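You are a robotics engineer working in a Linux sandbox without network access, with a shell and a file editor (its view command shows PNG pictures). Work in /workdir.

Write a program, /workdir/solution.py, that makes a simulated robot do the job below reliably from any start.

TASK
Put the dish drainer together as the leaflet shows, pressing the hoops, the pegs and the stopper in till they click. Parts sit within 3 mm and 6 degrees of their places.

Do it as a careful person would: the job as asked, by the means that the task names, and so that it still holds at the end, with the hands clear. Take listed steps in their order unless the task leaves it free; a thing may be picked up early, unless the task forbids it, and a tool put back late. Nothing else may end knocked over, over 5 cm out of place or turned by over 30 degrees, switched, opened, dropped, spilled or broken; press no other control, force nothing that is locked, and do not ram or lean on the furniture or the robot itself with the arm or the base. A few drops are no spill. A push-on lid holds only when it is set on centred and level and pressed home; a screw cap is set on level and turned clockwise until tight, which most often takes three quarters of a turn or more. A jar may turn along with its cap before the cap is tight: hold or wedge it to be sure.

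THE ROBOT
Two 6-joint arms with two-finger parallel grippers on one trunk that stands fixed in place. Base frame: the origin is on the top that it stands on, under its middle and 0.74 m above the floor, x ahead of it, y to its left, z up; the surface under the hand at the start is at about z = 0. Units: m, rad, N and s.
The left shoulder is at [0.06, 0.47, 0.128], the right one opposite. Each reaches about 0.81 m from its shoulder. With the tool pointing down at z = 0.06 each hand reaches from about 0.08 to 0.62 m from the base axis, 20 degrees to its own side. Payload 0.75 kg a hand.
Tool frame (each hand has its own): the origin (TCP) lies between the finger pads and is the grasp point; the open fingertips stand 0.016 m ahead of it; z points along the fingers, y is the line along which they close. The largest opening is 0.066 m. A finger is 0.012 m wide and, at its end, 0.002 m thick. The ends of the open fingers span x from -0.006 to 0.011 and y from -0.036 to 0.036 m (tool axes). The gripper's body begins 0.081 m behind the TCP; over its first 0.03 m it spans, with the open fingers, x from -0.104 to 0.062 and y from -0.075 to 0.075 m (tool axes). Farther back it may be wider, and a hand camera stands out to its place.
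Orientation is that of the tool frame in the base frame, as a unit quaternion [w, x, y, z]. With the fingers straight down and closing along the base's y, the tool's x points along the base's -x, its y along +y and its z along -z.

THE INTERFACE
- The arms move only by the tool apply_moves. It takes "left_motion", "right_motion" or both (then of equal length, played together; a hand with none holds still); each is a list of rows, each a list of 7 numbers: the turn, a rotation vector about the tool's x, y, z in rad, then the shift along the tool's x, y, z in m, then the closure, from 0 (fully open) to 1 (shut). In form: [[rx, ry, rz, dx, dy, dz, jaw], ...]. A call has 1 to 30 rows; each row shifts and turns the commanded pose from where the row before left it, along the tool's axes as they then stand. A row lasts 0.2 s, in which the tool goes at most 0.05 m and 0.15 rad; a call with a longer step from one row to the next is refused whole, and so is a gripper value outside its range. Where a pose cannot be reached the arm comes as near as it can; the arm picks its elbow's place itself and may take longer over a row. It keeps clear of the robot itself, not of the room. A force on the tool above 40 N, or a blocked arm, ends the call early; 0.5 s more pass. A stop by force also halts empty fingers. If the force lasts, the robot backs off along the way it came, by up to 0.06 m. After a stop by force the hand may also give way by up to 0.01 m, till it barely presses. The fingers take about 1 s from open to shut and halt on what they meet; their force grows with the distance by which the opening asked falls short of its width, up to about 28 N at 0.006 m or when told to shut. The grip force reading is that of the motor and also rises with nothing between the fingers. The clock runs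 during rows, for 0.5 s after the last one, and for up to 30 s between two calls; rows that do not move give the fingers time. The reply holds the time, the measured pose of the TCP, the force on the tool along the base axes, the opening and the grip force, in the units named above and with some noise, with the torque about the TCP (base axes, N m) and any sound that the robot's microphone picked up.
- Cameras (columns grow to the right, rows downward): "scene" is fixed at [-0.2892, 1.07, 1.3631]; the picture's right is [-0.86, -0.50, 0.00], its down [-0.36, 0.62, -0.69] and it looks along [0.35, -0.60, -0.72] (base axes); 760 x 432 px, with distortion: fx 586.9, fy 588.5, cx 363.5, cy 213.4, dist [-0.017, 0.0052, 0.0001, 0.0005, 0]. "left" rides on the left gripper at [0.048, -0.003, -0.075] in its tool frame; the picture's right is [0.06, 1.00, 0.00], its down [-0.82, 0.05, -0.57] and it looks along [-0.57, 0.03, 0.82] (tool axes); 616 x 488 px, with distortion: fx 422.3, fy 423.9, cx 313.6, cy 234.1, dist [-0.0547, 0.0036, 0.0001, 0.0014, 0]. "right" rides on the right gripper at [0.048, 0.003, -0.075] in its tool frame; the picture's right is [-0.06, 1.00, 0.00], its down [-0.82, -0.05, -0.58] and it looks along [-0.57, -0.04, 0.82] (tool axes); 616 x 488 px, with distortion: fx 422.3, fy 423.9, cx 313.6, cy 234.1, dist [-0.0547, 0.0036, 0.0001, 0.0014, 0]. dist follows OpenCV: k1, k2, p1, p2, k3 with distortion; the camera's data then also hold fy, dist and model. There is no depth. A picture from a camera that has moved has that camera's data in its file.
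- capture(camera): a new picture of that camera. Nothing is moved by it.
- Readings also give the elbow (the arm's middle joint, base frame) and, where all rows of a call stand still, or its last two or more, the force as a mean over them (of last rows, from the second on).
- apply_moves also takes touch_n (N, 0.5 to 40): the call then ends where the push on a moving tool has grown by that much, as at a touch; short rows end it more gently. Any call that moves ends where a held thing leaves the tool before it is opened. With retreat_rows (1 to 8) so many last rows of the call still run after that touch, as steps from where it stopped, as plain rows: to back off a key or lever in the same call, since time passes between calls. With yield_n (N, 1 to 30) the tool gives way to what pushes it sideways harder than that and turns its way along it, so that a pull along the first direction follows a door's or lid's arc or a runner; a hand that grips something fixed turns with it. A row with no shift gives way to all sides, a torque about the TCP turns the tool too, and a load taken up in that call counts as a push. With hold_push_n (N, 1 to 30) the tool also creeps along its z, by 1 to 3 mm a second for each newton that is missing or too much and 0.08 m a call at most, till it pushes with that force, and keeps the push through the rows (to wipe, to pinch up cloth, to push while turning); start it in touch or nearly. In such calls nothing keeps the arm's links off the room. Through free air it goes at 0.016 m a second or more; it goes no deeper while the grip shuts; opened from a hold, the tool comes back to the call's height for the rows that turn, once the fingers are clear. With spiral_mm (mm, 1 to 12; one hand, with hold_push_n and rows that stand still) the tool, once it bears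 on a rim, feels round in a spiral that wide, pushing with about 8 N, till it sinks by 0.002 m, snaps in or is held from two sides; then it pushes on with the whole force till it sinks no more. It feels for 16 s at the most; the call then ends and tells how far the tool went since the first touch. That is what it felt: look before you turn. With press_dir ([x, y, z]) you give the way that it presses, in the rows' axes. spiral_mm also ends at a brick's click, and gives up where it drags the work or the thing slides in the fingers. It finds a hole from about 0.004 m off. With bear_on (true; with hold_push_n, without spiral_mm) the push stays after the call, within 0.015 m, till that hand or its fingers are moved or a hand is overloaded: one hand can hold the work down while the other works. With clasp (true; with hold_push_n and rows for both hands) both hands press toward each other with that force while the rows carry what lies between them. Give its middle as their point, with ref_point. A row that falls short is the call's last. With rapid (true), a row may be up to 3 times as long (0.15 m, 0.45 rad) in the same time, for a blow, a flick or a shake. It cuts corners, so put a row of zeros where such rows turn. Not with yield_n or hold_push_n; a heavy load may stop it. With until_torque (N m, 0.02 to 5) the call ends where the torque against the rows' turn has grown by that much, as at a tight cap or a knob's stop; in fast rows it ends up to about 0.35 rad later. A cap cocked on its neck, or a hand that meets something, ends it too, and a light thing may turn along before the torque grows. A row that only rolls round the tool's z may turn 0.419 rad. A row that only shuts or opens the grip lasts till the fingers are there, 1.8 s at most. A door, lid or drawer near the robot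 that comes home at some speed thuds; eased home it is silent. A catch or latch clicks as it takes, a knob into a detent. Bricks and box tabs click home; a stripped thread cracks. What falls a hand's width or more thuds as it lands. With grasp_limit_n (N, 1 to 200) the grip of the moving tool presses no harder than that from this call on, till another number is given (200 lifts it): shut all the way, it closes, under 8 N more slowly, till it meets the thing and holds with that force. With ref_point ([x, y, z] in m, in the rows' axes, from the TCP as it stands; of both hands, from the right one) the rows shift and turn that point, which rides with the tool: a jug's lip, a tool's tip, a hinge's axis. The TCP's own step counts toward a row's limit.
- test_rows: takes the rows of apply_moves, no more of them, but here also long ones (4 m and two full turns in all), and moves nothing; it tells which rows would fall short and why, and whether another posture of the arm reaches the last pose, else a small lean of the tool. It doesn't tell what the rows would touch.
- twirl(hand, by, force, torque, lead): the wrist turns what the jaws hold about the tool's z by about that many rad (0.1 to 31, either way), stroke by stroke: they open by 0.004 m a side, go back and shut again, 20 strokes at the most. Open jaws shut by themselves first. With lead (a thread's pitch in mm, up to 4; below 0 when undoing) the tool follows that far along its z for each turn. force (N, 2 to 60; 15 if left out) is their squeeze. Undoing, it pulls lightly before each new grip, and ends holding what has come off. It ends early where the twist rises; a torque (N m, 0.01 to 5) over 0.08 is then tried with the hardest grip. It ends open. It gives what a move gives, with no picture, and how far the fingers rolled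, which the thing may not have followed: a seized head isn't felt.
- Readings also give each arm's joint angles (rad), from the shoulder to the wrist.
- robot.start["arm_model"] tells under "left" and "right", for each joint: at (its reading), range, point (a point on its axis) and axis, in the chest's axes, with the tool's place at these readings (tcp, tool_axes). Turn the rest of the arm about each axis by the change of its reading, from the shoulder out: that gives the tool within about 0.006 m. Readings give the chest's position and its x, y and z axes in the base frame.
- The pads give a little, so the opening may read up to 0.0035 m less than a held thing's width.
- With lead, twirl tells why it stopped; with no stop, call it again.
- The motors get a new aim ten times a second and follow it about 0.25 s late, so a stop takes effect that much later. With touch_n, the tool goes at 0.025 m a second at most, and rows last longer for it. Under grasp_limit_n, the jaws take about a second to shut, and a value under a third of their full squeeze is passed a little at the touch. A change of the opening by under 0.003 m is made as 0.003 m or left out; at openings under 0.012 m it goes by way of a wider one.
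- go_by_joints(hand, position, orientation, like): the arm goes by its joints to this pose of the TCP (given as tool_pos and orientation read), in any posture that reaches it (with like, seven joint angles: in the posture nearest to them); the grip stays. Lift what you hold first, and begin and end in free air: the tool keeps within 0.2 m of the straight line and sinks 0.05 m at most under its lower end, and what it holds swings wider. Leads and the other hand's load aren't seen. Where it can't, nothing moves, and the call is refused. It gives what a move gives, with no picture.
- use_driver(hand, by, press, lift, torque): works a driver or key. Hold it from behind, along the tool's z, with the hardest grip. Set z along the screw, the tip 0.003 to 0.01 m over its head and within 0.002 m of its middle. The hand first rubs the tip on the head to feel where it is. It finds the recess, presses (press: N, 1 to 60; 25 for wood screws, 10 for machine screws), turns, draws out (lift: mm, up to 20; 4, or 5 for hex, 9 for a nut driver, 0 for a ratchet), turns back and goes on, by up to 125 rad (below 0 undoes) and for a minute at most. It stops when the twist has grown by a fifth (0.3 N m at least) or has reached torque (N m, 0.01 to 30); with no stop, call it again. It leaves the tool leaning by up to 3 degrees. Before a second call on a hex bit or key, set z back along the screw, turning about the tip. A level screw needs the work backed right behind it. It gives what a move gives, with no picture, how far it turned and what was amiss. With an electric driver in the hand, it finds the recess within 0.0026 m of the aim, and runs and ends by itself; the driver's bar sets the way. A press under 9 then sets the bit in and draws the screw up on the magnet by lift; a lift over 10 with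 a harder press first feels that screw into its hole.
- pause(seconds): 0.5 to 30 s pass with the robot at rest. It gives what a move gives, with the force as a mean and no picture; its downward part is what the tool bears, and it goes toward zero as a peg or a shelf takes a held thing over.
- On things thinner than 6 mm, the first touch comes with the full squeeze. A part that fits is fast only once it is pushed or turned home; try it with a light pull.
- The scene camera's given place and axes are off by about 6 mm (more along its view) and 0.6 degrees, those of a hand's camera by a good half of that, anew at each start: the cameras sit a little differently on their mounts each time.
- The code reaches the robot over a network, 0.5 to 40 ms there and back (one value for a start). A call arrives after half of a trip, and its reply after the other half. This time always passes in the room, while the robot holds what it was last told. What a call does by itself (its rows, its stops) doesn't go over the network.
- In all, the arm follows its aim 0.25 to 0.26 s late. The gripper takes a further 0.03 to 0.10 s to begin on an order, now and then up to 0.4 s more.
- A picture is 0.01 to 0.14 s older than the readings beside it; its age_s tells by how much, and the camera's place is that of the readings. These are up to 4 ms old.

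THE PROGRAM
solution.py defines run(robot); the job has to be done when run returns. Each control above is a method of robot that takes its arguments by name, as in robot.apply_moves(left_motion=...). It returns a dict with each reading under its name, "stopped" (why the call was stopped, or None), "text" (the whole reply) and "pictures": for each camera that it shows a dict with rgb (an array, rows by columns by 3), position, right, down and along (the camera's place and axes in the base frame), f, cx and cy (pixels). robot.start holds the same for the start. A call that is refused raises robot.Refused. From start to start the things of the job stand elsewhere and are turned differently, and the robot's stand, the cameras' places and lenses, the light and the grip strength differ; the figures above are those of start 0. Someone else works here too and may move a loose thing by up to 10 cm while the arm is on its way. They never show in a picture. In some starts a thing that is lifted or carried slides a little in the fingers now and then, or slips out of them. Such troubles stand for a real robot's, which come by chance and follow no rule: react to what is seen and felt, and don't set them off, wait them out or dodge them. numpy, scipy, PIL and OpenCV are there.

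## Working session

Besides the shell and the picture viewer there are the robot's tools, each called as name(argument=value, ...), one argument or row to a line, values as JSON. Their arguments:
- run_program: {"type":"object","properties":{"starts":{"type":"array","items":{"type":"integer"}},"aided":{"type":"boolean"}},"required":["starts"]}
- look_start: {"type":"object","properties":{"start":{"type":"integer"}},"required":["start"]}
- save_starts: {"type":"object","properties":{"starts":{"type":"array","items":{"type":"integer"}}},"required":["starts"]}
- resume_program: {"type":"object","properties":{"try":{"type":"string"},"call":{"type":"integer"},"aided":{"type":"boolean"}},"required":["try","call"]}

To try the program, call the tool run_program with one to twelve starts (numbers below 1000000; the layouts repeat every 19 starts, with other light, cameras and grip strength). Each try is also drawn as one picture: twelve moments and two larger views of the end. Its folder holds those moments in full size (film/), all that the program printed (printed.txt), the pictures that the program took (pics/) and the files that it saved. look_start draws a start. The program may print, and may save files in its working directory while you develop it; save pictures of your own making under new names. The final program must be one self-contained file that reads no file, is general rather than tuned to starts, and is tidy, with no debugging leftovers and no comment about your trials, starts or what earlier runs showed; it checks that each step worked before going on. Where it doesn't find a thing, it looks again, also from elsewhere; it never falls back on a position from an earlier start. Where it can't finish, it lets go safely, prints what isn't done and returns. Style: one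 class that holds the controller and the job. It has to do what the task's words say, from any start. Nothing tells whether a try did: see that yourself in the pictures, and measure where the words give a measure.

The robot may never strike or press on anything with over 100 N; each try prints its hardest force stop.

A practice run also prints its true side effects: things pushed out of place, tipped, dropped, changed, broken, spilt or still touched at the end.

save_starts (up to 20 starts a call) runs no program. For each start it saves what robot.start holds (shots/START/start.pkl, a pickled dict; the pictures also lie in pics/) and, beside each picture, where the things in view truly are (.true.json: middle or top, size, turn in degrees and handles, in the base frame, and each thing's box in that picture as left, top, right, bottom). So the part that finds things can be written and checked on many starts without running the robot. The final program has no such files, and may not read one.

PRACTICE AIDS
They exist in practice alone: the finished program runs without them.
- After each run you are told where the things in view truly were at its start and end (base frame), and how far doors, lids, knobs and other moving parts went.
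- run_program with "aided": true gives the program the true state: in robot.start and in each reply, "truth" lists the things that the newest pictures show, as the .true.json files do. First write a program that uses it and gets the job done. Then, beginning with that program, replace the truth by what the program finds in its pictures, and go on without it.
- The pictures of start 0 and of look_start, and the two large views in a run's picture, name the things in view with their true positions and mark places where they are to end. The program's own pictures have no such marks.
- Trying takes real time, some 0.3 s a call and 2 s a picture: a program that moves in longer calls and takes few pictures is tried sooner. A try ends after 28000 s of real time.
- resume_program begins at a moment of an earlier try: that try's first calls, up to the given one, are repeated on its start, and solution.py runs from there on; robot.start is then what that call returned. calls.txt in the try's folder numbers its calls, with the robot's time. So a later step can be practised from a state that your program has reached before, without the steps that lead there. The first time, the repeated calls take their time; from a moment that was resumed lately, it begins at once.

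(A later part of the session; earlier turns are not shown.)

```bash
cd /workdir; ls; wc -l src/*.py; cat src/a_geo.py src/b_shape.py
```

```text
_lib.py
a1.py
a10.py
a11.py
a2.py
a3.py
a4.py
a5.py
a6.py
a7.py
a8.py
a9.py
an1.py
an2.py
an3.py
build.py
dev
holders.pkl
kin.py
m1.py
m2.py
m3.py
m4.py
m5.py
m6.py
m7.py
m8.py
m9.py
mem.log
mock.py
mont.py
o1.txt
o2.txt
off.py
old
pf.py
pics
plot.py
runs
shots
show.sh
solution.py
src
start0
t10.py
t3.py
t4.py
t5.py
t6.py
t7.py
t7d.py
t8.py
t9.py
truth19.pkl
v
  267 src/a_geo.py
  173 src/b_shape.py
  132 src/c_parts.py
  146 src/c_plus.py
  219 src/d_vision.py
  347 src/f_job.py
  174 src/g_find.py
  179 src/h_hands.py
  207 src/i_seat.py
   12 src/z_dev.py
 1856 total
"""Assembles the dish drainer with two arms and their hand cameras."""

import itertools
from types import SimpleNamespace as Record

import cv2
import numpy as np
from scipy.ndimage import minimum_filter1d
from scipy.optimize import approx_fprime, least_squares
from scipy.sparse.csgraph import dijkstra
from scipy.spatial.distance import cdist
from scipy.spatial.transform import Rotation

MM = 1e-3
DEG = np.pi / 180
EX, EY, EZ = np.eye(3)
DOWN = np.diag([-1.0, 1.0, -1.0])
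HANDS = ("left", "right")


# ------------------------------------------------------------------ geometry
# Poses are 4 x 4 matrices. Most helpers also take stacks of them.

def mm(*values):
    return np.array(values, float) * MM


def length(v):
    return np.linalg.norm(v, axis=-1)


def unit(v):
    return v / np.maximum(length(v), 1e-12)[..., None]


def rot(v):
    """Rotation matrix of a rotation vector."""
    return Rotation.from_rotvec(v).as_matrix()


def rotvec(R):
    return Rotation.from_matrix(R).as_rotvec()


def about(axis, angle):
    """Rotation matrix of a turn about axis 0, 1 or 2."""
    i, j = (axis + 1) % 3, (axis + 2) % 3
    R = np.zeros(np.shape(angle) + (3, 3))
    R[..., axis, axis] = 1
    R[..., i, i] = R[..., j, j] = np.cos(angle)
    R[..., j, i] = np.sin(angle)
    R[..., i, j] = -R[..., j, i]
    return R


def pose(R=np.eye(3), p=(0, 0, 0)):
    M = np.zeros(np.broadcast_shapes(np.shape(R)[:-2], np.shape(p)[:-1]) + (4, 4))
    M[..., :3, :3], M[..., :3, 3], M[..., 3, 3] = R, p, 1
    return M


def shift(p):
    return pose(p=p)


def upright(x, y, z, yaw):
    return pose(about(2, yaw), (x, y, z))


def inv(M):
    R = M[..., :3, :3].swapaxes(-1, -2)
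    return pose(R, -(R @ M[..., :3, 3:])[..., 0])


def at(M, P):
    """Where a point, or a list of points, given in the frame M lies."""
    if np.ndim(P) == 1:
        return M[..., :3, :3] @ P + M[..., :3, 3]
    return P @ M[..., :3, :3].swapaxes(-1, -2) + M[..., None, :3, 3]


def yaw_of(M):
    return np.arctan2(M[1, 0] - M[0, 1], M[0, 0] + M[1, 1])


def angle_between(a, b):
    return np.arccos(np.clip(np.sum(a * b, -1), -1, 1))


def wrap(a, period=2 * np.pi):
    return (a + period / 2) % period - period / 2


def nudge(M, d):
    """M moved by d[:3] and turned about its own origin by d[3:], both in the outer axes."""
    return pose(rot(d[..., 3:]) @ M[..., :3, :3], M[..., :3, 3] + d[..., :3])


def gap(A, B):
    """The nudge that takes B to A."""
    turn = rotvec(A[..., :3, :3] @ B[..., :3, :3].swapaxes(-1, -2))
    return np.concatenate([A[..., :3, 3] - B[..., :3, 3], turn], -1)


def differ(A, B, distance, angle):
    d = gap(A, B)
    return length(d[:3]) > distance or length(d[3:]) > angle


def turn_onto(a, b):
    """The smallest rotation that takes direction a to direction b."""
    c = np.cross(a, b)
    axis = unit(c) if length(c) > 1e-9 else unit(np.cross(a, (0.6, 0.64, 0.48)))
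    return rot(axis * np.arctan2(length(c), np.dot(a, b)))


def stiffness(position, angle):
    """Information matrix of a pose with these spreads (m and rad; one value or three)."""
    return np.diag(np.r_[np.ones(3) * position, np.ones(3) * angle] ** -2.0)


def grid(centre, reach, step):
    """Points round `centre`, out to `reach` (one value for x and y, or three)."""
    reach = np.r_[reach, reach, 0] if np.isscalar(reach) else reach
    axes = [c + np.arange(-(r // step), r // step + 0.5) * step for c, r in zip(centre, reach)]
    return np.stack(np.meshgrid(*axes), -1).reshape(-1, 3)


# ------------------------------------------------------------------ the arms

SHOULDER = {"left": shift((0.06, 0.47, 0.128)), "right": shift((0.06, -0.47, 0.128))}
UPPER_ARM, FOREARM, WRIST = np.array([0.06, 0.0, 0.3]), 0.3, 0.1997
JOINT_LOW = np.array([-2.3, -1.3, 0.42, -2.3, 0.3, -2.86])
JOINT_HIGH = np.array([2.3, 1.12, 2.7, 2.3, 2.08, 2.86])
JOINT_SWEEP = np.array([0.45, 0.45, 0.35, 0.2, 0.22, 0.1])
OPEN = 0.066
SHOULDER_LIFT = np.eye(6)[1]

# Where a joint comes to rest, from its command, after its angle rose and after it fell; how
# that grows with the lever of the arm's weight; how much it varies; how it yields to a torque.
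LAG = np.array([[-2.5, -7.8, -2.5, -1.6, -2.8, -4.4], [2, 10, 14, 2.5, 4.3, 3]]) * 1e-3
LAG_BY_LEVER = np.array([[0, 33, 0, 38, 30, 0], [0, 85, 0, 38, 30, 0]]) * 1e-3
SCATTER = np.array([0.6, 3, 2, 2.5, 2.5, 2.5]) * 1e-3
COMPLIANCE = np.array([4, 6, 3.5, 8, 6, 8]) * 1e-3

# Balls (x, y, z, radius) in the tool's frame that fill a finger of the shut hand, and its body.
FINGER_BALLS = np.array([mm(x, y, z, r) for xs, y, z, r in (
    ((-2, 2.5, 7), 1.5, 14.8, 1.8), ((-3.5, 2.5, 8), 3.4, 9, 2.7), ((-5, 2.3, 9), 5.2, 2, 3.7),
    ((-7, 1.5, 10), 7.4, -6, 5), ((-9, 1, 11), 10, -16, 6.6), ((-11, 0, 12), 13.2, -28, 8.6),
    ((-14, 0, 15), 17, -42, 11.2), ((-9, 11), 18, -59, 13)) for x in xs])
BODY_BALLS = np.vstack(
    [mm(x, y, -88, 14) for x in (-8, 8) for y in range(-63, 64, 18)]
    + [mm(x, y, z, 16) for x, z in ((-91, -110), (-71, -121)) for y in (-10, 10)]
    + [mm(52, 0, -82, 12), mm(32, 0, -88, 10), mm(-43, 0, -121, 17),
       mm(-2, 0, -117, 29), mm(0, 0, -162, 42)])


def read_tool(reply, hand):
    quaternion = np.roll(reply[hand + "_orientation"], -1)
    return pose(Rotation.from_quat(quaternion).as_matrix(), reply[hand + "_tool_pos"])


def chain(root, q):
    """The tool's pose, the six joint axes and a point on each; `root` is the shoulder's pose."""
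    waist = root[:3, :3] @ about(2, q[..., 0])
    elbow = root[:3, 3] + waist @ about(1, q[..., 1]) @ UPPER_ARM
    fore = waist @ about(1, q[..., 1] + q[..., 2])
    wrist = elbow + FOREARM * fore[..., 2]
    bent = fore @ about(2, q[..., 3]) @ about(1, q[..., 4])
    axes = [waist[..., 2], waist[..., 1], waist[..., 1], fore[..., 2], bent[..., 1], bent[..., 2]]
    spots = [root[:3, 3] + 0 * elbow] * 2 + [elbow] + [wrist] * 3
    tool = pose(bent @ about(2, q[..., 5]), wrist + WRIST * bent[..., 2])
    return tool, np.stack(axes, -2), np.stack(spots, -2)


def tool_at(root, q):
    return chain(root, q)[0]


def jacobian(root, q, point):
    """Nudge of a frame at `point` that rides on the tool, for each joint's turn."""
    _, axes, spots = chain(root, q)
    return np.c_[np.cross(axes, point - spots), axes].T


def rest_lags(root, q):
    """Where the joints come to rest, from their commands, after rising and after falling."""
    tool, axes, spots = chain(root, q)
    levers = tool[..., None, :3, 3] - spots
    levers[..., 1, :] -= (levers[..., 2, :] + levers[..., 3, :]) / 3
    return LAG + LAG_BY_LEVER * np.sum(np.cross(levers, -EZ) * axes, -1)[..., None, :]


def surest_step(J, error, way):
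    """The turns, of any few joints, that are likeliest to leave an error of less than one.
    A joint lands less surely when it turns against the way it last went."""
    subsets = np.array(list(itertools.product((0, 1), repeat=6))[1:])
    A = J * subsets[:, None]
    steps = np.linalg.solve(A.swapaxes(1, 2) @ A + 1e3 * np.eye(6), (error @ A)[..., None])[..., 0]
    scatter = SCATTER ** 2 * np.where(steps * way < 0, 2.5, 1) + (0.15 * steps) ** 2
    spread = np.eye(len(J)) / 3 + (A * scatter[:, None]) @ J.T
    left = error - steps @ J.T
    doubt = np.linalg.slogdet(spread)[1] + np.einsum("ni,nij,nj->n", left, np.linalg.inv(spread), left)
    return steps[doubt.argmin()]


def solve_joints(root, M):
    """Joint angles for a tool pose; the arm is stretched toward a pose beyond its reach."""
    M = inv(root) @ M
    w = M[..., :3, 3] - WRIST * M[..., :3, 2]
    upper, crank = length(UPPER_ARM), np.arctan2(UPPER_ARM[0], UPPER_ARM[2])
    cosine = (length(w) ** 2 - upper ** 2 - FOREARM ** 2) / (2 * upper * FOREARM)
    bend = np.arccos(np.clip(cosine, -1, 1))
    waist = np.arctan2(w[..., 1], w[..., 0])
    lean = (np.arctan2(length(w[..., :2]), w[..., 2]) - crank
            - np.arctan2(FOREARM * np.sin(bend), upper + FOREARM * np.cos(bend)))
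    W = about(1, -lean - bend - crank) @ about(2, -waist) @ M[..., :3, :3]
    return np.stack([waist, lean, bend + crank, np.arctan2(W[..., 1, 2], W[..., 0, 2]),
                     np.arccos(np.clip(W[..., 2, 2], -1, 1)),
                     np.arctan2(W[..., 2, 1], -W[..., 2, 0])], -1)


def joint_room(q):
    """How far the joints are from their limits; below zero they are beyond."""
    return np.minimum(q - JOINT_LOW, JOINT_HIGH - q).min(-1)


def joint_distance(a, b):
    """Roughly how far the hand travels between two postures."""
    return length((a - b) * JOINT_SWEEP)


def placed(M, balls):
    """Balls given in the frame M."""
    P = at(M, balls[..., :3])
    return np.concatenate([P, np.broadcast_to(balls[..., 3:], P.shape[:-1] + (1,))], -1)


def hand_balls(opening):
    sides = np.repeat((0.5, -0.5, 0), (len(FINGER_BALLS), len(FINGER_BALLS), len(BODY_BALLS)))
    return (np.vstack([FINGER_BALLS, FINGER_BALLS * (1, -1, 1, 1), BODY_BALLS])
            + np.multiply.outer(opening, np.outer(sides, (0, 1, 0, 0))))


def link_balls(root, q):
    """Balls that fill the forearm, from the wrist back, and the upper arm."""
    spots = chain(root, q)[2]
    shoulder, elbow, wrist = (spots[..., k:k + 1, :] for k in (1, 2, 3))
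    t = np.linspace(0, 1, 8)[:, None]
    P = np.concatenate([wrist + t * (elbow - wrist), elbow + t[1:5] * (shoulder - elbow)], -2)
    radius = mm(42, 36, 34, 34, 36, 36, 38, 48, 45, 42, 42, 42)[:, None]
    return np.concatenate([P, np.broadcast_to(radius, P.shape[:-1] + (1,))], -1)


def ball_gaps(A, B):
    """For each ball of A, the gap to the nearest ball of B."""
    gaps = [(cdist(block[:, :3], B[:, :3]) - B[:, 3]).min(1) - block[:, 3]
            for block in np.array_split(A.reshape(-1, 4), A.size // 12000 + 1)]
    return np.concatenate(gaps).reshape(A.shape[:-1])


def cheapest_way(cost):
    """The nodes on the cheapest way from node 0 to node 1."""
    before, way = dijkstra(cost, indices=1, return_predecessors=True)[1], [0]
    while way[-1] != 1:
        way.append(int(before[way[-1]]))
    return way


# ------------------------------------------------------------------ shapes
# A shape is a set of edge points, which the cameras look for, and of solids (boxes and
# cylinders), which hide edges and which the hands keep clear of.

GREY, WHITE, RED, TEAL, ORANGE = range(5)
TINTS = np.array([[0.3, 0.45, 0.25], [-0.3, 0.2, 1.1], [1.0, -1.0, 0.0],
                  [-1.3, 0.6, 0.7], [1.1, -0.7, -0.4]], np.float32)


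def points(P, tangent, face, other_face, inside, tint, radius=0.0):
    """Edge points between two faces; `inside` is 1 where the thing is brighter in the tint
    than what lies around it and -1 where it is darker. With a second face the edge counts
    only as an outline; with a radius the points lie on the axis of a round bar."""
    rows = np.zeros((len(P), 15))
    rows[:, :3], rows[:, 3:6], rows[:, 6:9], rows[:, 9:12] = P, tangent, face, other_face
    rows[:, 12:] = inside, tint, radius
    return [("edge", rows)]


def between(a, b, n):
    return a + np.outer((np.arange(n) + 0.5) / max(n, 1), b - a)


def box(lo, hi):
    return [("solid", (shift((lo + hi) / 2), np.abs(hi - lo) / 2, False))]


def tube(a, b, radius):
    half = np.array([radius, radius, length(b - a) / 2])
    return [("solid", (pose(turn_onto(EZ, unit(b - a)), (a + b) / 2), half, True))]


def ring(centre, radius, n, inside, tint, face=0 * EZ):
    a = (np.arange(n) + 0.5) * 2 * np.pi / n
    out = np.c_[np.cos(a), np.sin(a), 0 * a]
    return points(centre + radius * out, np.cross(EZ, out), out, face, inside, tint)


def bar(a, b, radius, n, inside, tint):
    """A round bar with its two outlines."""
    P, along = between(a, b, n), unit(b - a)
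    return (points(P, along, 0, 0, inside, tint, radius)
            + points(P, -along, 0, 0, inside, tint, radius) + tube(a, b, radius))


def frame(centre, half, n, inside, tint, face=0 * EZ, cut=1 * MM):
    """A level rectangle, less `cut` at the corners; n points along x and along y."""
    items = []
    for k, side in itertools.product((0, 1), (1, -1)):
        out, along = side * np.eye(3)[k], np.eye(3)[1 - k]
        middle, reach = centre + out * half[k], along * (half[1 - k] - cut)
        items += points(between(middle - reach, middle + reach, n[1 - k]), along, out, face,
                        inside, tint)
    return items


def outline(lo, hi, n, inside, tint, bevel=0.0):
    """The twelve edges of a box; n points along x, y and z."""
    items, centre, half, E = [], (lo + hi) / 2, (hi - lo) / 2, np.eye(3)
    for k, s, t in itertools.product(range(3), (1, -1), (1, -1)):
        i, j = (k + 1) % 3, (k + 2) % 3
        middle = centre + s * E[i] * (half[i] - bevel) + t * E[j] * (half[j] - bevel)
        reach = E[k] * (half[k] - 2 * bevel)
        items += points(between(middle - reach, middle + reach, n[k]), E[k], s * E[i], t * E[j],
                        inside, tint)
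    return items


def walls(centre, half, height, thick):
    """The four walls of an open box that stands on `centre`."""
    items = []
    for k, side in itertools.product((0, 1), (1, -1)):
        lo, hi = np.r_[-half, 0.0], np.r_[half, height]
        lo[k], hi[k] = side * half[k], side * (half[k] - thick)
        items += box(centre + lo, centre + hi)
    return items


def shape(items, plain=False):
    """A plain shape is of one colour, so that its edges do not show against itself."""
    solids = [item for kind, item in items if kind == "solid"]
    edges = [item for kind, item in items if kind == "edge"]
    return Record(edges=np.vstack([np.zeros((0, 15))] + edges), plain=plain,
                  poses=np.array([s[0] for s in solids]).reshape(-1, 4, 4),
                  half=np.array([s[1] for s in solids]).reshape(-1, 3),
                  round=np.array([s[2] for s in solids], bool))


def gather(things, balls=np.zeros((0, 4))):
    """The solids of (shape, pose) pairs, and some balls, as one obstacle."""
    things = list(things) + [(shape([]), np.eye(4))]
    return Record(poses=np.concatenate([M @ s.poses for s, M in things]),
                  half=np.concatenate([s.half for s, _ in things]),
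                  round=np.concatenate([s.round for s, _ in things]), balls=balls)


def in_solids(solids, P):
    """The points in each solid's own frame: solids by points by 3."""
    return (P[None] - solids.poses[:, None, :3, 3]) @ solids.poses[:, :3, :3]


def solid_gaps(solids, balls, most=0.05):
    """For each ball, the gap to the nearest solid, or `most` if it is wider."""
    flat = balls.reshape(-1, 4)
    if len(flat) > 6000:
        halves = [solid_gaps(solids, half, most) for half in np.array_split(flat, 2)]
        return np.concatenate(halves).reshape(balls.shape[:-1])
    gaps = np.full(len(flat), most)
    near = cdist(solids.poses[:, :3, 3], flat[:, :3]) - flat[:, 3]
    s, b = np.nonzero(near < length(solids.half)[:, None] + most)
    L = np.abs(np.einsum("ni,nij->nj", flat[b, :3] - solids.poses[s, :3, 3],
                         solids.poses[s, :3, :3]))
    k = solids.round[s]
    L[k, 0] = np.hypot(L[k, 0], L[k, 1])
    L -= solids.half[s]
    L[k, 1] = -1
    np.minimum.at(gaps, b, length(np.maximum(L, 0)) + np.minimum(L.max(1), 0) - flat[b, 3])
    return gaps.reshape(balls.shape[:-1])


def hidden(solids, eye, P, grow):
    """Which of the points the solids, grown by `grow`, hide from the eye."""
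    if not len(solids.half) or not len(P):
        return np.zeros(len(P), bool)
    o = in_solids(solids, eye[None])
    d = (P - eye)[None] @ solids.poses[:, :3, :3]
    d[np.abs(d) < 1e-9] = 1e-9
    half = np.maximum(solids.half + grow, 1e-5)[:, None]
    t0, t1 = (-half - o) / d, (half - o) / d
    near, far = np.minimum(t0, t1).max(2), np.maximum(t0, t1).min(2)
    k = solids.round
    a, b = np.sum(d[k, :, :2] ** 2, 2), np.sum(d[k, :, :2] * o[k, :, :2], 2)
    root = np.sqrt(np.maximum(b * b - a * (np.sum(o[k, :, :2] ** 2, 2) - half[k, :, 0] ** 2), 0))
    near[k], far[k] = np.maximum(near[k], (-b - root) / a), np.minimum(far[k], (-b + root) / a)
    return ((near < far) & (near < 1) & (far > 0)).any(0)


def behind_balls(balls, eye, P):
    """Which of the points the balls hide from the eye."""
    far, centre = length(P - eye), balls[:, :3] - eye
    along = unit(P - eye) @ centre.T
    inside = np.sum(centre ** 2, 1) - along ** 2 < balls[:, 3] ** 2
    return (inside & (along > 0) & (along < far[:, None] + balls[:, 3])).any(1)


def edges_from(form, eye):
    """Edge points and outward directions for an eye in the shape's frame, and which count."""
    E = form.edges
    P, out = E[:, :3].copy(), E[:, 6:9] + E[:, 9:12]
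    w = eye - P
    counts = np.sum(w * E[:, 6:9], 1) * np.sum(w * E[:, 9:12], 1) <= 0
    k = E[:, 14] > 0
    along, radius = E[k, 3:6], E[k, 14:]
    w = w[k] - np.sum(w[k] * along, 1, keepdims=True) * along
    ratio = np.minimum(radius / np.maximum(length(w), 1e-9)[:, None], 0.99)
    out[k] = ratio * unit(w) + np.sqrt(1 - ratio ** 2) * np.cross(along, unit(w))
    P[k] += radius * out[k]
    return P, out, counts


def visible_edges(form, eye, among=None):
    """Numbers, places and outward directions of the edge points that show from the eye."""
    P, out, counts = edges_from(form, eye)
    k = np.flatnonzero(counts if among is None else counts & among(P))
    if form.plain:
        ray = unit(P[k] - eye)
        aside = unit(out[k] - np.sum(out[k] * ray, 1, keepdims=True) * ray)
        k = k[~hidden(form, eye, P[k] + 1.2 * MM * aside + 0.2 * ray, 0.0)]
    else:
        k = k[~hidden(form, eye, P[k], -0.5 * MM)]
    return k, P[k], out[k]
```

```bash
cd /workdir; cat src/c_parts.py src/c_plus.py
```

```text
# ------------------------------------------------------------------ the kit
# The base's frame: x along its rails toward the pockets, y toward the pegs, z up; its origin
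# lies BASE_LEVEL over the table. A part's frame lies in its middle, with z up when it is seated.

BASE_LEVEL = 2 * MM
PEG_SOCKETS = [mm(-145 + 66 * i, 85, 31.7) for i in range(4)]
HOOP_SOCKETS = [mm(-150 + 35 * i, -50, 30.7) for i in range(7)]
DRAIN = mm(135, 93, 13.3)
POCKETS = [mm(133.3, 13, 5), mm(133.3, -77.2, 5)]
POCKET_TOP = 36 * MM
BASE_HALF = mm(180, 130)


def socket(top, foot, radius, bore, n):
    return (tube(np.r_[top[:2], foot], top - mm(0, 0, 2), radius)
            + ring(top, radius, n + 4, 1, GREY) + ring(top - mm(0, 0, 1.3), bore, n, -1, GREY))


def base_shape():
    items = []
    for first, last, y in ((-167.1, 75.1, 85), (-165, 75, 0), (-165, 75, -100)):
        centre, half = mm((first + last) / 2, y, 0), mm((last - first) / 2, 7.45)
        items += box(centre - np.r_[half, 0], centre + np.r_[half, 16.8 * MM])
        items += frame(centre + mm(0, 0, 16.8), half, (28, 2), -1, GREY, EZ)
        items += frame(centre + mm(0, 0, 5.2), half, (28, 2), -1, GREY, -EZ)
    for top in PEG_SOCKETS:
        items += socket(top, 16 * MM, 7.3 * MM, 4.12 * MM, 12)
    for top, side in itertools.product(HOOP_SOCKETS, (50, -50)):
        items += socket(top + mm(0, side, 0), 16 * MM, 6.9 * MM, 3.07 * MM, 10)
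    items += socket(DRAIN, 0, 14.5 * MM, 9.03 * MM, 20)
    for floor in POCKETS:
        items += walls(floor, mm(30.9, 39.5), POCKET_TOP - floor[2], 2 * MM)
        items += frame(floor + mm(0, 0, 31), mm(30.9, 39.5), (8, 10), -1, GREY, EZ)
        items += frame(floor + mm(0, 0, 0.2), mm(30.9, 39.5), (8, 10), -1, GREY, -EZ)
        items += frame(floor + mm(0, 0, 0.2), mm(28.9, 37.5), (8, 10), 1, GREY)
    items += frame(mm(0, 0, 22), mm(177.4, 127.3), (24, 18), -1, GREY, cut=20 * MM)
    items += walls(mm(0, 0, 0), BASE_HALF, 21.5 * MM, 2.2 * MM)
    return shape(items + box(np.r_[-BASE_HALF, 0], np.r_[BASE_HALF, 4.5 * MM]))


def drum(low, high, radius, n, m, inside, tint):
    """An upright cylinder with n points on each side and m round each end."""
    low, high = mm(0, 0, low), mm(0, 0, high)
    return (bar(low + mm(0, 0, 0.3), high - mm(0, 0, 0.3), radius * MM, n, inside, tint)
            + ring(low, radius * MM, m, inside, tint, -EZ)
            + ring(high, radius * MM, m, inside, tint, EZ))


def block(lo, hi, n, inside, tint, bevel=0.0):
    return box(lo, hi) + outline(lo, hi, n, inside, tint, bevel)


def peg_shape():
    return shape(drum(-38, 49.5, 6.55, 18, 12, 1, WHITE) + drum(49.5, 52.5, 4.7, 0, 8, 1, WHITE)
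                 + drum(-52.5, -38, 3.9, 3, 8, 1, WHITE), plain=True)


def hoop_shape(height, tint):
    top, turn = height / 2 - 6, np.linspace(0, np.pi / 2, 5)
    items = block(mm(-6, -27.2, top - 6), mm(6, 27.2, top + 6), (3, 10, 3), 1, tint, 0.45 * MM)
    for side in (1, -1):
        corner = mm(0, 36, top - 14) + 14 * MM * np.c_[0 * turn, np.cos(turn), np.sin(turn)]
        wire = np.vstack([mm(0, 50, -height / 2), corner, mm(0, 27.2, top)]) * (1, side, 1)
        for a, b in zip(wire, wire[1:]):
            items += bar(a, b, 2.68 * MM, int(length(b - a) / 0.005), -1, GREY)
    return shape(items, plain=True)


def holder_shape():
    half, rim = mm(27, 36), mm(0, 0, 47.5)
    items = walls(-rim, half, 95 * MM, 3 * MM) + box(mm(-27, -36, -47.5), mm(27, 36, -44.5))
    items += outline(np.r_[-half, 0] - rim, np.r_[half, 0] + rim, (8, 10, 12), 0, WHITE, 0.55 * MM)
    items += frame(rim, half - 3 * MM, (8, 10), -1, GREY, cut=3 * MM)
    for x, y in itertools.product((22, -22), (5.15, -5.15)):
        items += box(mm(x - 2, y - 2.85, -44.5), mm(x + 2, y + 2.85, 47.5))
        items += frame(rim + mm(x, y, 0), mm(2, 2.85), (1, 2), 1, GREY)
    return shape(items)


def divider_shape():
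    return shape(block(mm(-23.3, -1.6, -57), mm(23.3, 1.6, 33.2), (8, 1, 16), 1, TEAL, 0.1 * MM)
                 + block(mm(-14.5, -4, 35), mm(14.5, 4, 57), (8, 2, 6), 1, TEAL, 0.4 * MM),
                 plain=True)


def stopper_shape():
    return shape(drum(-15.5, -6.8, 8.75, 3, 16, 1, RED) + drum(-6.8, -3.6, 13.7, 1, 28, 1, RED)
                 + drum(-3.6, 17, 6.85, 6, 16, 1, RED), plain=True)


def board_shape(half, collars, radius, height, more=()):
    items = block(np.r_[-half, 0], np.r_[half, BOARD_TOP], (24, 18, 0), -1, WHITE)
    for x, y in collars:
        items += tube(mm(x, y, 9), mm(x, y, height), radius * MM)
        items += ring(mm(x, y, height), radius * MM, 6, 1, GREY)
    return shape(items + list(more))


def leaflet_shape():
    """The leaning leaflet with the space behind it; its frame lies at the middle of its foot."""
    lean, items = pose(about(1, 28.8 * DEG), mm(0, 0, 3)), []
    corners = at(lean, mm(0, -210, 0, 0, 210, 0, 0, 210, 300, 0, -210, 300).reshape(-1, 3))
    for a, b in zip(corners, np.roll(corners, -1, 0)):
        items += points(between(a, b, 30), unit(b - a), np.cross(unit(b - a), lean[:3, 0]), 0, 0, WHITE)
    return shape(items + [("solid", (lean @ shift(mm(40, 0, 150)), mm(40, 210, 150), False))]
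                 + box(mm(165, -900, 0), mm(400, 900, 900)))


BOARD_TOP = 8.7 * MM
BASE = base_shape()
LEAFLET = leaflet_shape()
TRAY = board_shape(mm(150, 115), [(x, 88) for x in range(-110, 56, 55)], 10, 21,
                   box(mm(-107, -55, 9), mm(-93, -15, 24)) + box(mm(-37, -55, 9), mm(-23, -15, 24)))
RACK = board_shape(mm(160, 85), itertools.product(range(-135, 136, 45), (50, -50)), 8, 31)
STAND = shape(box(mm(-300, -900, -100), mm(900, 900, 0)) + tube(mm(0, 0, 0), mm(0, 0, 900), 50 * MM)
              + tube(mm(60, 470, 0), mm(60, 470, 25), 120 * MM)
              + tube(mm(60, 470, 0), mm(60, 470, 160), 70 * MM)
              + tube(mm(60, -470, 0), mm(60, -470, 25), 120 * MM)
              + tube(mm(60, -470, 0), mm(60, -470, 160), 70 * MM))
UNSEEN = shape(box(mm(120, -550, 0), mm(700, 550, 135)) + box(mm(520, -350, 0), mm(800, 350, 300)))


def unseen_beside(base):
    """The space round the base that may be taken up before it has been looked at."""
    corners = at(base, np.array([(x, y, 0) for x in (-1, 1) for y in (-1, 1)]) * np.r_[BASE_HALF, 0])
    (_, right, _), (far, left, _) = corners.min(0), corners.max(0) + 0.015
    return shape(box(np.array([0.12, left, 0]), mm(700, 550, 135))
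                 + box(mm(120, -550, 0), np.array([0.7, right - 0.015, 0.125]))
                 + box(np.array([far, -0.35, 0]), mm(800, 350, 135))
                 + box(np.array([far + 0.06, -0.35, 0]), mm(800, 350, 300)))


# ------------------------------------------------------------------ grips and seats

JAW_ROOM = 10 * MM
STAND_OFF = 0.055


def grips(width, spots, closing, approach, tilts, depths=(0,), cost=0.0, setting=0.0):
    """Ways to hold a part, in its frame: the pads close on a spot that lies `depth` (mm) ahead
    of the grasp point, with the approach tilted about the closing line. `setting` is what it
    costs more to seat the part by that grip."""
    found = []
    for spot, tilt, depth, side in itertools.product(spots, tilts, depths, (1, -1)):
        y, z = side * closing, rot(closing * tilt * DEG) @ approach
        tool = pose(np.c_[np.cross(y, z), y, z], mm(*spot) - z * depth * MM) @ shift(mm(-1.5, 0, 0))
        found.append((tool, width * MM, cost + 0.03 * abs(depth), setting))
    return found


def fill(form, radius):
    """Balls that fill a shape's solids."""
    balls = []
    for M, half in zip(form.poses, form.half):
        axes = [np.linspace(radius - h, h - radius, int(h / radius + 1.4)) if h > radius else [0]
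                for h in half]
        balls += [np.r_[at(M, np.array(p)), radius] for p in itertools.product(*axes)]
    return np.array(balls)


def part_kind(name, form, balls, symmetry, feet, tops, ways):
    """`feet` are the points that enter the seat first, `tops` those where it may be pressed."""
    tools, widths, costs, setting = (np.array(column) for column in zip(*ways))
    reaching = tools[:, None] @ shift(np.outer((0, -0.01, -0.025), EZ))
    hands = placed(reaching, hand_balls(widths + 5 * MM)[:, None])
    free = solid_gaps(form, hands).min((1, 2)) > 0.5 * MM
    return Record(name=name, form=form, balls=balls, feet=mm(*feet).reshape(-1, 3),
                  tops=mm(*tops).reshape(-1, 3),
                  turns=pose(about(2, np.arange(symmetry) * 2 * np.pi / symmetry)),
                  tools=tools[free], widths=widths[free], costs=costs[free], setting=setting[free],
                  openings=np.minimum(widths[free] + JAW_ROOM, OPEN), passes={})


def peg_kind():
    form, tilts = peg_shape(), (0, 15, 30, 45, 60, 75, 90, 110, 135)
    return part_kind("peg", form, fill(form, 6.6 * MM), 18, (0, 0, -52.5), (0, 0, 52.5),
                     grips(13, [(0, 0, 40)], EY, -EZ, tilts)
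                     + grips(13, [(0, 0, 15), (0, 0, -10)], EY, -EZ, tilts[2:], (0,), 0.05, 0.1)
                     + grips(13, [(0, 0, -28)], EY, -EZ, (60, 90, 120, 150), (0,), 0.1, np.inf)
                     + grips(13, [(0, 0, z) for z in (38, 10, -22)], EY, -EZ, range(45, 136, 15),
                             (10.5,), 0, 0.2))


def hoop_kind(name, height, tint):
    form, top, tilts = hoop_shape(height, tint), height / 2 - 6, range(-75, 76, 15)
    return part_kind(name, form, fill(form, 5 * MM), 2, (0, 50, -height / 2, 0, -50, -height / 2),
                     [c for y in (0, 20, -20) for c in (0, y, height / 2)],
                     grips(12, [(0, 0, top)], EX, -EZ, tilts, (2, 9))
                     + grips(12, [(0, 19, top)], EX, -EZ, range(-90, 46, 15), (2,), 0.15, np.inf)
                     + grips(12, [(0, -19, top)], EX, -EZ, range(-45, 91, 15), (2,), 0.15, np.inf)
                     + grips(5.4, [(0, 50, 0)], EX, -EY, range(-30, 61, 30), (3,), 0.6, np.inf)
                     + grips(12, [(0, y, top) for y in (0, 18, -18)], EZ, EX, range(-45, 46, 15),
                             (11,), 0.1, np.inf))


def holder_kind():
    feet = [c for x in (27, -27) for y in (36, -36) for c in (x, y, -47.5)]
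    solid = shape(box(mm(-27, -36, -47.5), mm(27, 36, 47.5)))
    return part_kind("holder", holder_shape(), fill(solid, 11 * MM), 2, feet, (),
                     grips(54, [(0, 0, 28)], EX, -EZ, range(-75, 76, 15))
                     + grips(54, [(0, 20, 28), (0, 20, 0), (0, 20, -28)], EX, -EY,
                             range(-45, 76, 15), (0,), 0.15, 0.1)
                     + grips(3, [(0, 34.5, 38)], EY, -EZ, range(-45, 46, 15), (0, 6), 0.5, 0.2))


def divider_kind():
    form = divider_shape()
    return part_kind("divider", form, fill(form, 5 * MM), 2, (23.3, 0, -57, -23.3, 0, -57), (0, 0, 57),
                     grips(8, [(0, 0, 47)], EY, -EZ, range(-75, 76, 15), (5,))
                     + grips(3.2, [(12, 0, z) for z in (12, -15, -42)], EY, -EX, range(-45, 46, 15),
                             (2,), 0.2, np.inf)
                     + grips(29, [(0, 0, 46)], EX, EY, range(-45, 46, 15), (12.5,), 0.1, np.inf))


def stopper_kind():
    return part_kind("stopper", stopper_shape(), mm(0, 0, -6, 15, 0, 0, 10, 10).reshape(-1, 4), 18,
                     (0, 0, -17), (0, 0, 17),
                     grips(13.7, [(0, 0, 9)], EY, -EZ, range(0, 126, 15), (0, 4, 7, 10))
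                     + grips(27.5, [(0, 0, -5)], EY, -EZ, range(0, 181, 15), (5, 10), 0.1, np.inf)
                     + grips(27.5, [(0, 0, -9)], EY, -EZ, range(60, 121, 15), (5, 10), 0.15, np.inf)
                     + grips(34, [(0, 0, 0)], EZ, EX, (0,), (9, 12), 0.3, np.inf))


PEG, HOLDER, DIVIDER, STOPPER = peg_kind(), holder_kind(), divider_kind(), stopper_kind()
LOW_HOOP, TALL_HOOP = hoop_kind("low hoop", 82, ORANGE), hoop_kind("tall hoop", 122, TEAL)

# Where parts wait on the tray and on the rack.
STANDS = {"tray": [(PEG, upright(*mm(x, 88, 61.5), 0)) for x in range(-110, 56, 55)]
          + [(DIVIDER, upright(*mm(x, -35, 66), 90 * DEG)) for x in (-100, -30)],
          "rack": [(kind, upright(*mm(x, 0, z), 0)) for x in range(-135, 136, 45)
                   for kind, z in ((LOW_HOOP, 50), (TALL_HOOP, 70))]}


def leaflet_steps():
    """The seats in the leaflet's order. A seat has a mouth, where the part's feet enter, and a
    depth by which they sink; a divider's seat lies in the frame of the holder that takes it."""
    def seat(kind, mouth, depth, play, clicks=True, host=None):
        return Record(kind=kind, depth=depth * MM, play=play * MM, clicks=clicks, host=host,
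                      place=shift(mouth - EZ * (kind.feet[0, 2] + depth * MM)),
                      part=None, home=False, done=False)

    holders = [seat(HOLDER, floor + mm(0, 0, 31), 31, 0.8, False) for floor in POCKETS]
    return ([[seat(STOPPER, DRAIN, 10, 0.6)], [seat(PEG, top, 14, 0.6) for top in PEG_SOCKETS],
             [seat(LOW_HOOP, top, 14, 0.8) for top in HOOP_SOCKETS[3:]],
             [seat(TALL_HOOP, top, 14, 0.8) for top in HOOP_SOCKETS[:3]], holders,
             [seat(DIVIDER, mm(0, 0, 47.5), 92, 0.45, False, holder) for holder in holders]])


def fingertip_poses():
    """Poses of the shut hand that press down on the origin with the tips of its fingers."""
    leans = [(np.eye(3), (2.5, 0, 16))]
    for tilt, side in itertools.product((15, 30, 45), (1, -1)):
        leans += [(about(0, side * tilt * DEG), (2.5, side * 2, 16)),
                  (about(1, side * tilt * DEG), (2.5 - side * 5, 0, 16))]
    return np.concatenate([pose(about(2, np.arange(0, 360, 20) * DEG) @ DOWN @ R) @ shift(-mm(*tip))
                           for R, tip in leans])


FINGERTIPS = fingertip_poses()


def passing_costs(kind, tool, width):
    """For each turn of a part and each grip, what it costs the other hand to take the part that
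    way from a hand at `tool`."""
    key = tool.round(4).tobytes()
    if key not in kind.passes:
        takers = kind.turns[:, None] @ kind.tools
        costs = np.full(takers.shape[:2], np.inf)
        t, g = np.nonzero(takers[..., :3, 2] @ tool[:3, 2] < np.cos(62 * DEG))
        giver = placed(tool, hand_balls(width + JAW_ROOM / 2))
        gaps = ball_gaps(placed(takers[t, g], hand_balls(kind.openings[g])), giver)
        fingers, body = np.split(gaps, [2 * len(FINGER_BALLS)], 1)
        gaps = np.minimum(fingers.min(1), body.min(1) - 6 * MM)
        costs[t, g] = np.where(gaps > 1.5 * MM, 1 + 0.8 * np.exp(-gaps / 0.006), np.inf)
        kind.passes[key] = costs + kind.costs
    return kind.passes[key]
```

```bash
cd /workdir; cat src/d_vision.py
```

```text
# ------------------------------------------------------------------ pictures

FINGER_HULLS = [mm(-3, 0, 17, 8, 0, 17, -3, 2.5, 17, 8, 2.5, 17,
                   -24, 7, -45, 18, 5, -33, -24, 28, -45, 18, 24, -33),
                mm(18, 5, -31, 18, 29, -31, 25, 5, -41, 25, 30, -41, -24, 7, -45, -24, 28, -45,
                   -18, 7, -62, -18, 30, -62, 21, 7, -62, 21, 30, -62)]
BINS = 16


def camera_pose(picture):
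    U, _, V = np.linalg.svd(np.c_[picture["right"], picture["down"], picture["along"]])
    return pose(U @ V, picture["position"])


def make_view(picture, cam):
    """A picture prepared for measuring, with the camera's pose `cam`."""
    rgb = np.asarray(picture["rgb"])
    smooth = cv2.GaussianBlur(rgb.astype(np.float32), (0, 0), 0.7)
    return Record(rgb=rgb, smooth=smooth, cam=cam,
                  focal=np.array([picture["f"], picture.get("fy", picture["f"])]),
                  centre=np.array([picture["cx"], picture["cy"]]),
                  dist=np.array(picture.get("dist", np.zeros(5)), float),
                  size=np.array(rgb.shape[1::-1]), free=np.ones(rgb.shape[:2], bool))


def moved_view(view, cam):
    return Record(**{**vars(view), "cam": cam})


def project(view, P):
    """Pixels of points; those behind the camera fall far outside the picture."""
    C = (P - view.cam[:3, 3]) @ view.cam[:3, :3]
    z = np.maximum(C[..., 2], 1e-3)
    x, y = C[..., 0] / z, C[..., 1] / z
    k1, k2, p1, p2, k3 = view.dist
    r2 = np.minimum(x * x + y * y, 2.0)
    g = 1 + r2 * (k1 + r2 * (k2 + r2 * k3))
    cross = 2 * np.clip(x * y, -1, 1)
    uv = np.stack([x * g + p1 * cross + p2 * (r2 + 2 * np.minimum(x * x, 2)),
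                   y * g + p2 * cross + p1 * (r2 + 2 * np.minimum(y * y, 2))], -1)
    return np.where(C[..., 2:] > 5e-3, uv * view.focal + view.centre, -1e4)


def rays(view, uv):
    """Directions in which the pixels look."""
    K = np.r_[np.c_[np.diag(view.focal), view.centre], [EZ]]
    xy = cv2.undistortPoints(np.reshape(uv, (-1, 1, 2)).astype(float), K, view.dist)[:, 0]
    return unit(np.c_[xy, np.ones(len(xy))] @ view.cam[:3, :3].T)


def in_picture(view, uv, margin=3):
    """Which pixels lie in the picture and are not covered by the fingers."""
    inside = ((uv > margin) & (uv < view.size - 1 - margin)).all(-1)
    ij = np.where(inside[..., None], uv, 0).round().astype(int)
    return inside & view.free[ij[..., 1], ij[..., 0]]


def cover_fingers(view, mount, opening, margin):
    """Marks the pixels that the hand's own fingers cover."""
    mask = np.zeros(view.free.shape, np.uint8)
    for piece, side in itertools.product(FINGER_HULLS, (1, -1)):
        P = (piece.reshape(-1, 3) + EY * opening / 2) * (1, side, 1)
        uv = project(moved_view(view, mount), P)
        uv = np.clip(uv[uv[:, 0] > -9e3], -4e3, 4e3)
        cv2.fillConvexPoly(mask, cv2.convexHull(uv.round().astype(np.int32)), 1)
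    disc = cv2.getStructuringElement(cv2.MORPH_ELLIPSE, (2 * margin + 1,) * 2)
    view.free = cv2.dilate(mask, disc) == 0


def edge_pixels(view, form, k, M, P, out):
    """Pixels of the edge points and the picture's normals there, toward the brighter side."""
    R, P = M[..., :3, :3].swapaxes(-1, -2), at(M, P)
    uv = project(view, P)
    normal = unit(project(view, P + 1e-4 * form.edges[k, 3:6] @ R) - uv)[..., ::-1] * (1, -1)
    side = np.sum((project(view, P + 1e-4 * out @ R) - uv) * normal, -1) * form.edges[k, 12]
    return P, uv, normal * np.where(side > 0, -1, 1)[..., None]


def samples(view, form, M, around=None):
    """The numbers of the edge points of a shape at pose M that the view can see."""
    k, P, _ = visible_edges(form, at(inv(M), view.cam[:3, 3]),
                            lambda P: in_picture(view, project(view, at(M, P))))
    if around is not None:
        eye, P = view.cam[:3, 3], at(M, P)
        k = k[~hidden(around, eye, P, 0.5 * MM) & ~behind_balls(around.balls, eye, P)]
    return k


def expect(view, form, k, M):
    """Pixels and normals of some edge points, and how they move as the shape is nudged."""
    P, out, _ = edges_from(form, at(inv(M), view.cam[:3, 3]))
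    P, uv, normal = edge_pixels(view, form, k, M, P[k], out[k])
    pull = np.sum((project(view, P + 1e-5 * np.eye(3)[:, None]) - uv) * normal, 2).T / 1e-5
    return uv, normal, np.c_[pull, np.cross(P - M[:3, 3], pull)]


def measure(view, form, k, M, reach):
    """How far, in pixels, the picture's edges lie from the shape's, and how strong they are."""
    uv, normal, J = expect(view, form, k, M)
    s = np.arange(-reach - 1.5, reach + 1.6, 0.5)
    grid = (uv[:, None, None] + s[:, None] * normal[:, None, None]
            + np.array([-1, 0, 1])[:, None, None] * (normal[:, ::-1] * (1, -1))[:, None, None])
    colours = cv2.remap(view.smooth, grid.reshape(-1, len(s), 2).astype(np.float32), None,
                        cv2.INTER_CUBIC, borderMode=cv2.BORDER_REPLICATE)
    profile = np.einsum("nisc,nc->ns", colours.reshape(len(k), 3, len(s), 3),
                        TINTS[form.edges[k, 13].astype(int)]) / 3
    slope = profile[:, 2:] - profile[:, :-2]
    slope = np.where(form.edges[k, 12:13] == 0, np.abs(slope), slope)
    before, top, after, s = slope[:, :-2], slope[:, 1:-1], slope[:, 2:], s[2:-2]
    merit = np.minimum(top, 12 + 0.15 * top) * np.exp(-(s / reach) ** 2)
    merit *= (top >= before) & (top > after) & (top > 1.5)
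    best = np.arange(len(k)), merit.argmax(1)
    bend = np.minimum(before[best] - 2 * top[best] + after[best], -1e-6)
    found = (merit[best] > 0) & in_picture(view, uv, 1)
    offset = np.where(found, s[best[1]] + 0.25 * (before[best] - after[best]) / bend, 0)
    return offset, top[best] * found, J * found[:, None]


def fit(views, form, M, prior, around=None, reaches=(8, 5, 3, 2, 2), anchor=None):
    """Fits a shape's pose to the edges in the views, held toward `anchor` by the prior."""
    anchor = M if anchor is None else anchor
    result = Record(pose=M, info=np.zeros((6, 6)), hits=0, share=0.0, merit=0.0)
    for step, reach in enumerate(reaches):
        if step % 2 == 0:
            seen = [(view, samples(view, form, M, around)) for view in views]
        found = [measure(view, form, k, M, reach) for view, k in seen if len(k)]
        if not found:
            return result
        offset, strength, J = (np.concatenate(column) for column in zip(*found))
        trust, d = np.minimum(strength / 10, 1) ** 2, np.zeros(6)
        for scale in (0.7, 0.4, 0.25, 0.25):
            weight = trust / (1 + ((offset - J @ d) / (scale * reach)) ** 2) ** 2
            info = J.T @ (J * weight[:, None])
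            d = np.linalg.solve(info + prior, J.T @ (weight * offset) + prior @ gap(anchor, M))
        M = nudge(M, d)
    good = (strength > 2.5) & (np.abs(offset - J @ d) < 1)
    return Record(pose=M, info=info, hits=int(good.sum()), share=good.mean(),
                  merit=good.sum() * good.mean() ** 2)


def edge_maps(view, tint, blur):
    """How much each pixel's surroundings look like an edge of each direction, from 0 to 255."""
    image = cv2.GaussianBlur(view.smooth @ TINTS[tint], (0, 0), 0.9)
    gx, gy = (cv2.Sobel(image, cv2.CV_32F, *order) / 8 for order in ((1, 0), (0, 1)))
    size = np.hypot(gx, gy) + 1e-3
    weight = 255 * size ** 2 / (size ** 2 + (3.5 if tint <= WHITE else 7) ** 2) * view.free
    disc = cv2.getStructuringElement(cv2.MORPH_ELLIPSE, (2 * (blur // 2) + 1,) * 2)
    maps = []
    for a in np.arange(BINS) * 2 * np.pi / BINS:
        along = np.maximum(gx * np.float32(np.cos(a)) + gy * np.float32(np.sin(a)), 0) / size
        spread = cv2.dilate((along * along * along) ** 2 * weight, disc)
        maps.append(cv2.GaussianBlur(spread, (0, 0), 0.5 * blur).astype(np.uint8))
    return np.array(maps)


def sweep(views, form, turns, places, blur, most=60):
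    """Scores a shape at every pair of a rotation and a place: turns by places."""
    total, count = np.zeros((2, len(turns), len(places)))
    tints, layers = np.unique(form.edges[:, 13].astype(int), return_inverse=True)
    for view in views:
        maps = np.array([edge_maps(view, tint, blur) for tint in tints])
        shown = np.flatnonzero(np.all(np.abs(project(view, places) - view.size / 2) < 0.7 * view.size, 1))
        for (i, R), first in itertools.product(enumerate(turns), range(0, len(shown), 1000)):
            j = shown[first:first + 1000]
            k, P, out = visible_edges(form, (view.cam[:3, 3] - places[j].mean(0)) @ R)
            pick = np.unique(np.linspace(0, len(k) - 1, most).astype(int))[:len(k)]
            k, P, out = k[pick], P[pick], out[pick]
            _, uv, normal = edge_pixels(view, form, k, pose(R, places[j]), P, out)
            inside = in_picture(view, uv)
            u, v = np.where(inside[..., None], uv, 0).round().astype(int).transpose(2, 0, 1)
            b = np.round(np.arctan2(normal[..., 1], normal[..., 0]) * BINS / (2 * np.pi)).astype(int)
            either = b + BINS // 2 * (form.edges[k, 12] == 0)
            value = np.maximum(maps[layers[k], b % BINS, v, u], maps[layers[k], either % BINS, v, u])
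            total[i, j] += (value * inside).sum(1) / 255
            count[i, j] += inside.sum(1)
    return total / (count + 0.25 * most * len(views))


def best_poses(scores, turns, places, n, apart=0.012, angle=15 * DEG):
    """The n best of the swept poses that differ from each other."""
    chosen = []
    for index in np.argsort(-scores, axis=None)[:60 * n]:
        i, j = np.unravel_index(index, scores.shape)
        if all(length(M[:3, 3] - places[j]) > apart
               or np.trace(M[:3, :3].T @ turns[i]) < 1 + 2 * np.cos(angle) for M in chosen):
            chosen.append(pose(turns[i], places[j]))
        if len(chosen) == n:
            break
    return chosen


def search(views, form, turns, places, blur, prior, around=None, tries=5, most=60):
    """The best fit of a shape that starts from one of these rotations and places."""
    scores = sweep(views, form, turns, places, blur, most)
    reaches = (1.5 * blur + 1, 1.5 * blur + 1, blur + 2, blur + 1, 4, 3, 2, 2)
    return max((fit(views, form, M, prior, around, reaches)
                for M in best_poses(scores, turns, places, tries)), key=lambda found: found.merit)


def coloured(views, tint, places, around):
    """For each place, the share of the views that show it in this colour."""
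    yes, seen = np.zeros((2, len(places)))
    for view in views:
        uv = project(view, places)
        inside = in_picture(view, uv)
        r, g, b = np.log(view.smooth[tuple(uv[inside].round().astype(int).T[::-1])] + 8).T
        tinted = {RED: r - g > 0.75, TEAL: g - r > 0.3,
                  ORANGE: (r - g > 0.38) & (g - b > 0.5) & (r > 5)}[tint]
        yes[inside] += tinted
        seen[inside] += 1
    return yes / (seen + 0.5)


def directions(step):
    """Rotations that take z evenly to all directions."""
    return np.concatenate([about(2, np.arange(0, 2 * np.pi, step / max(np.sin(tilt), 1e-3)))
                           @ about(1, tilt) for tilt in np.arange(0, np.pi + 1e-3, step)])
```

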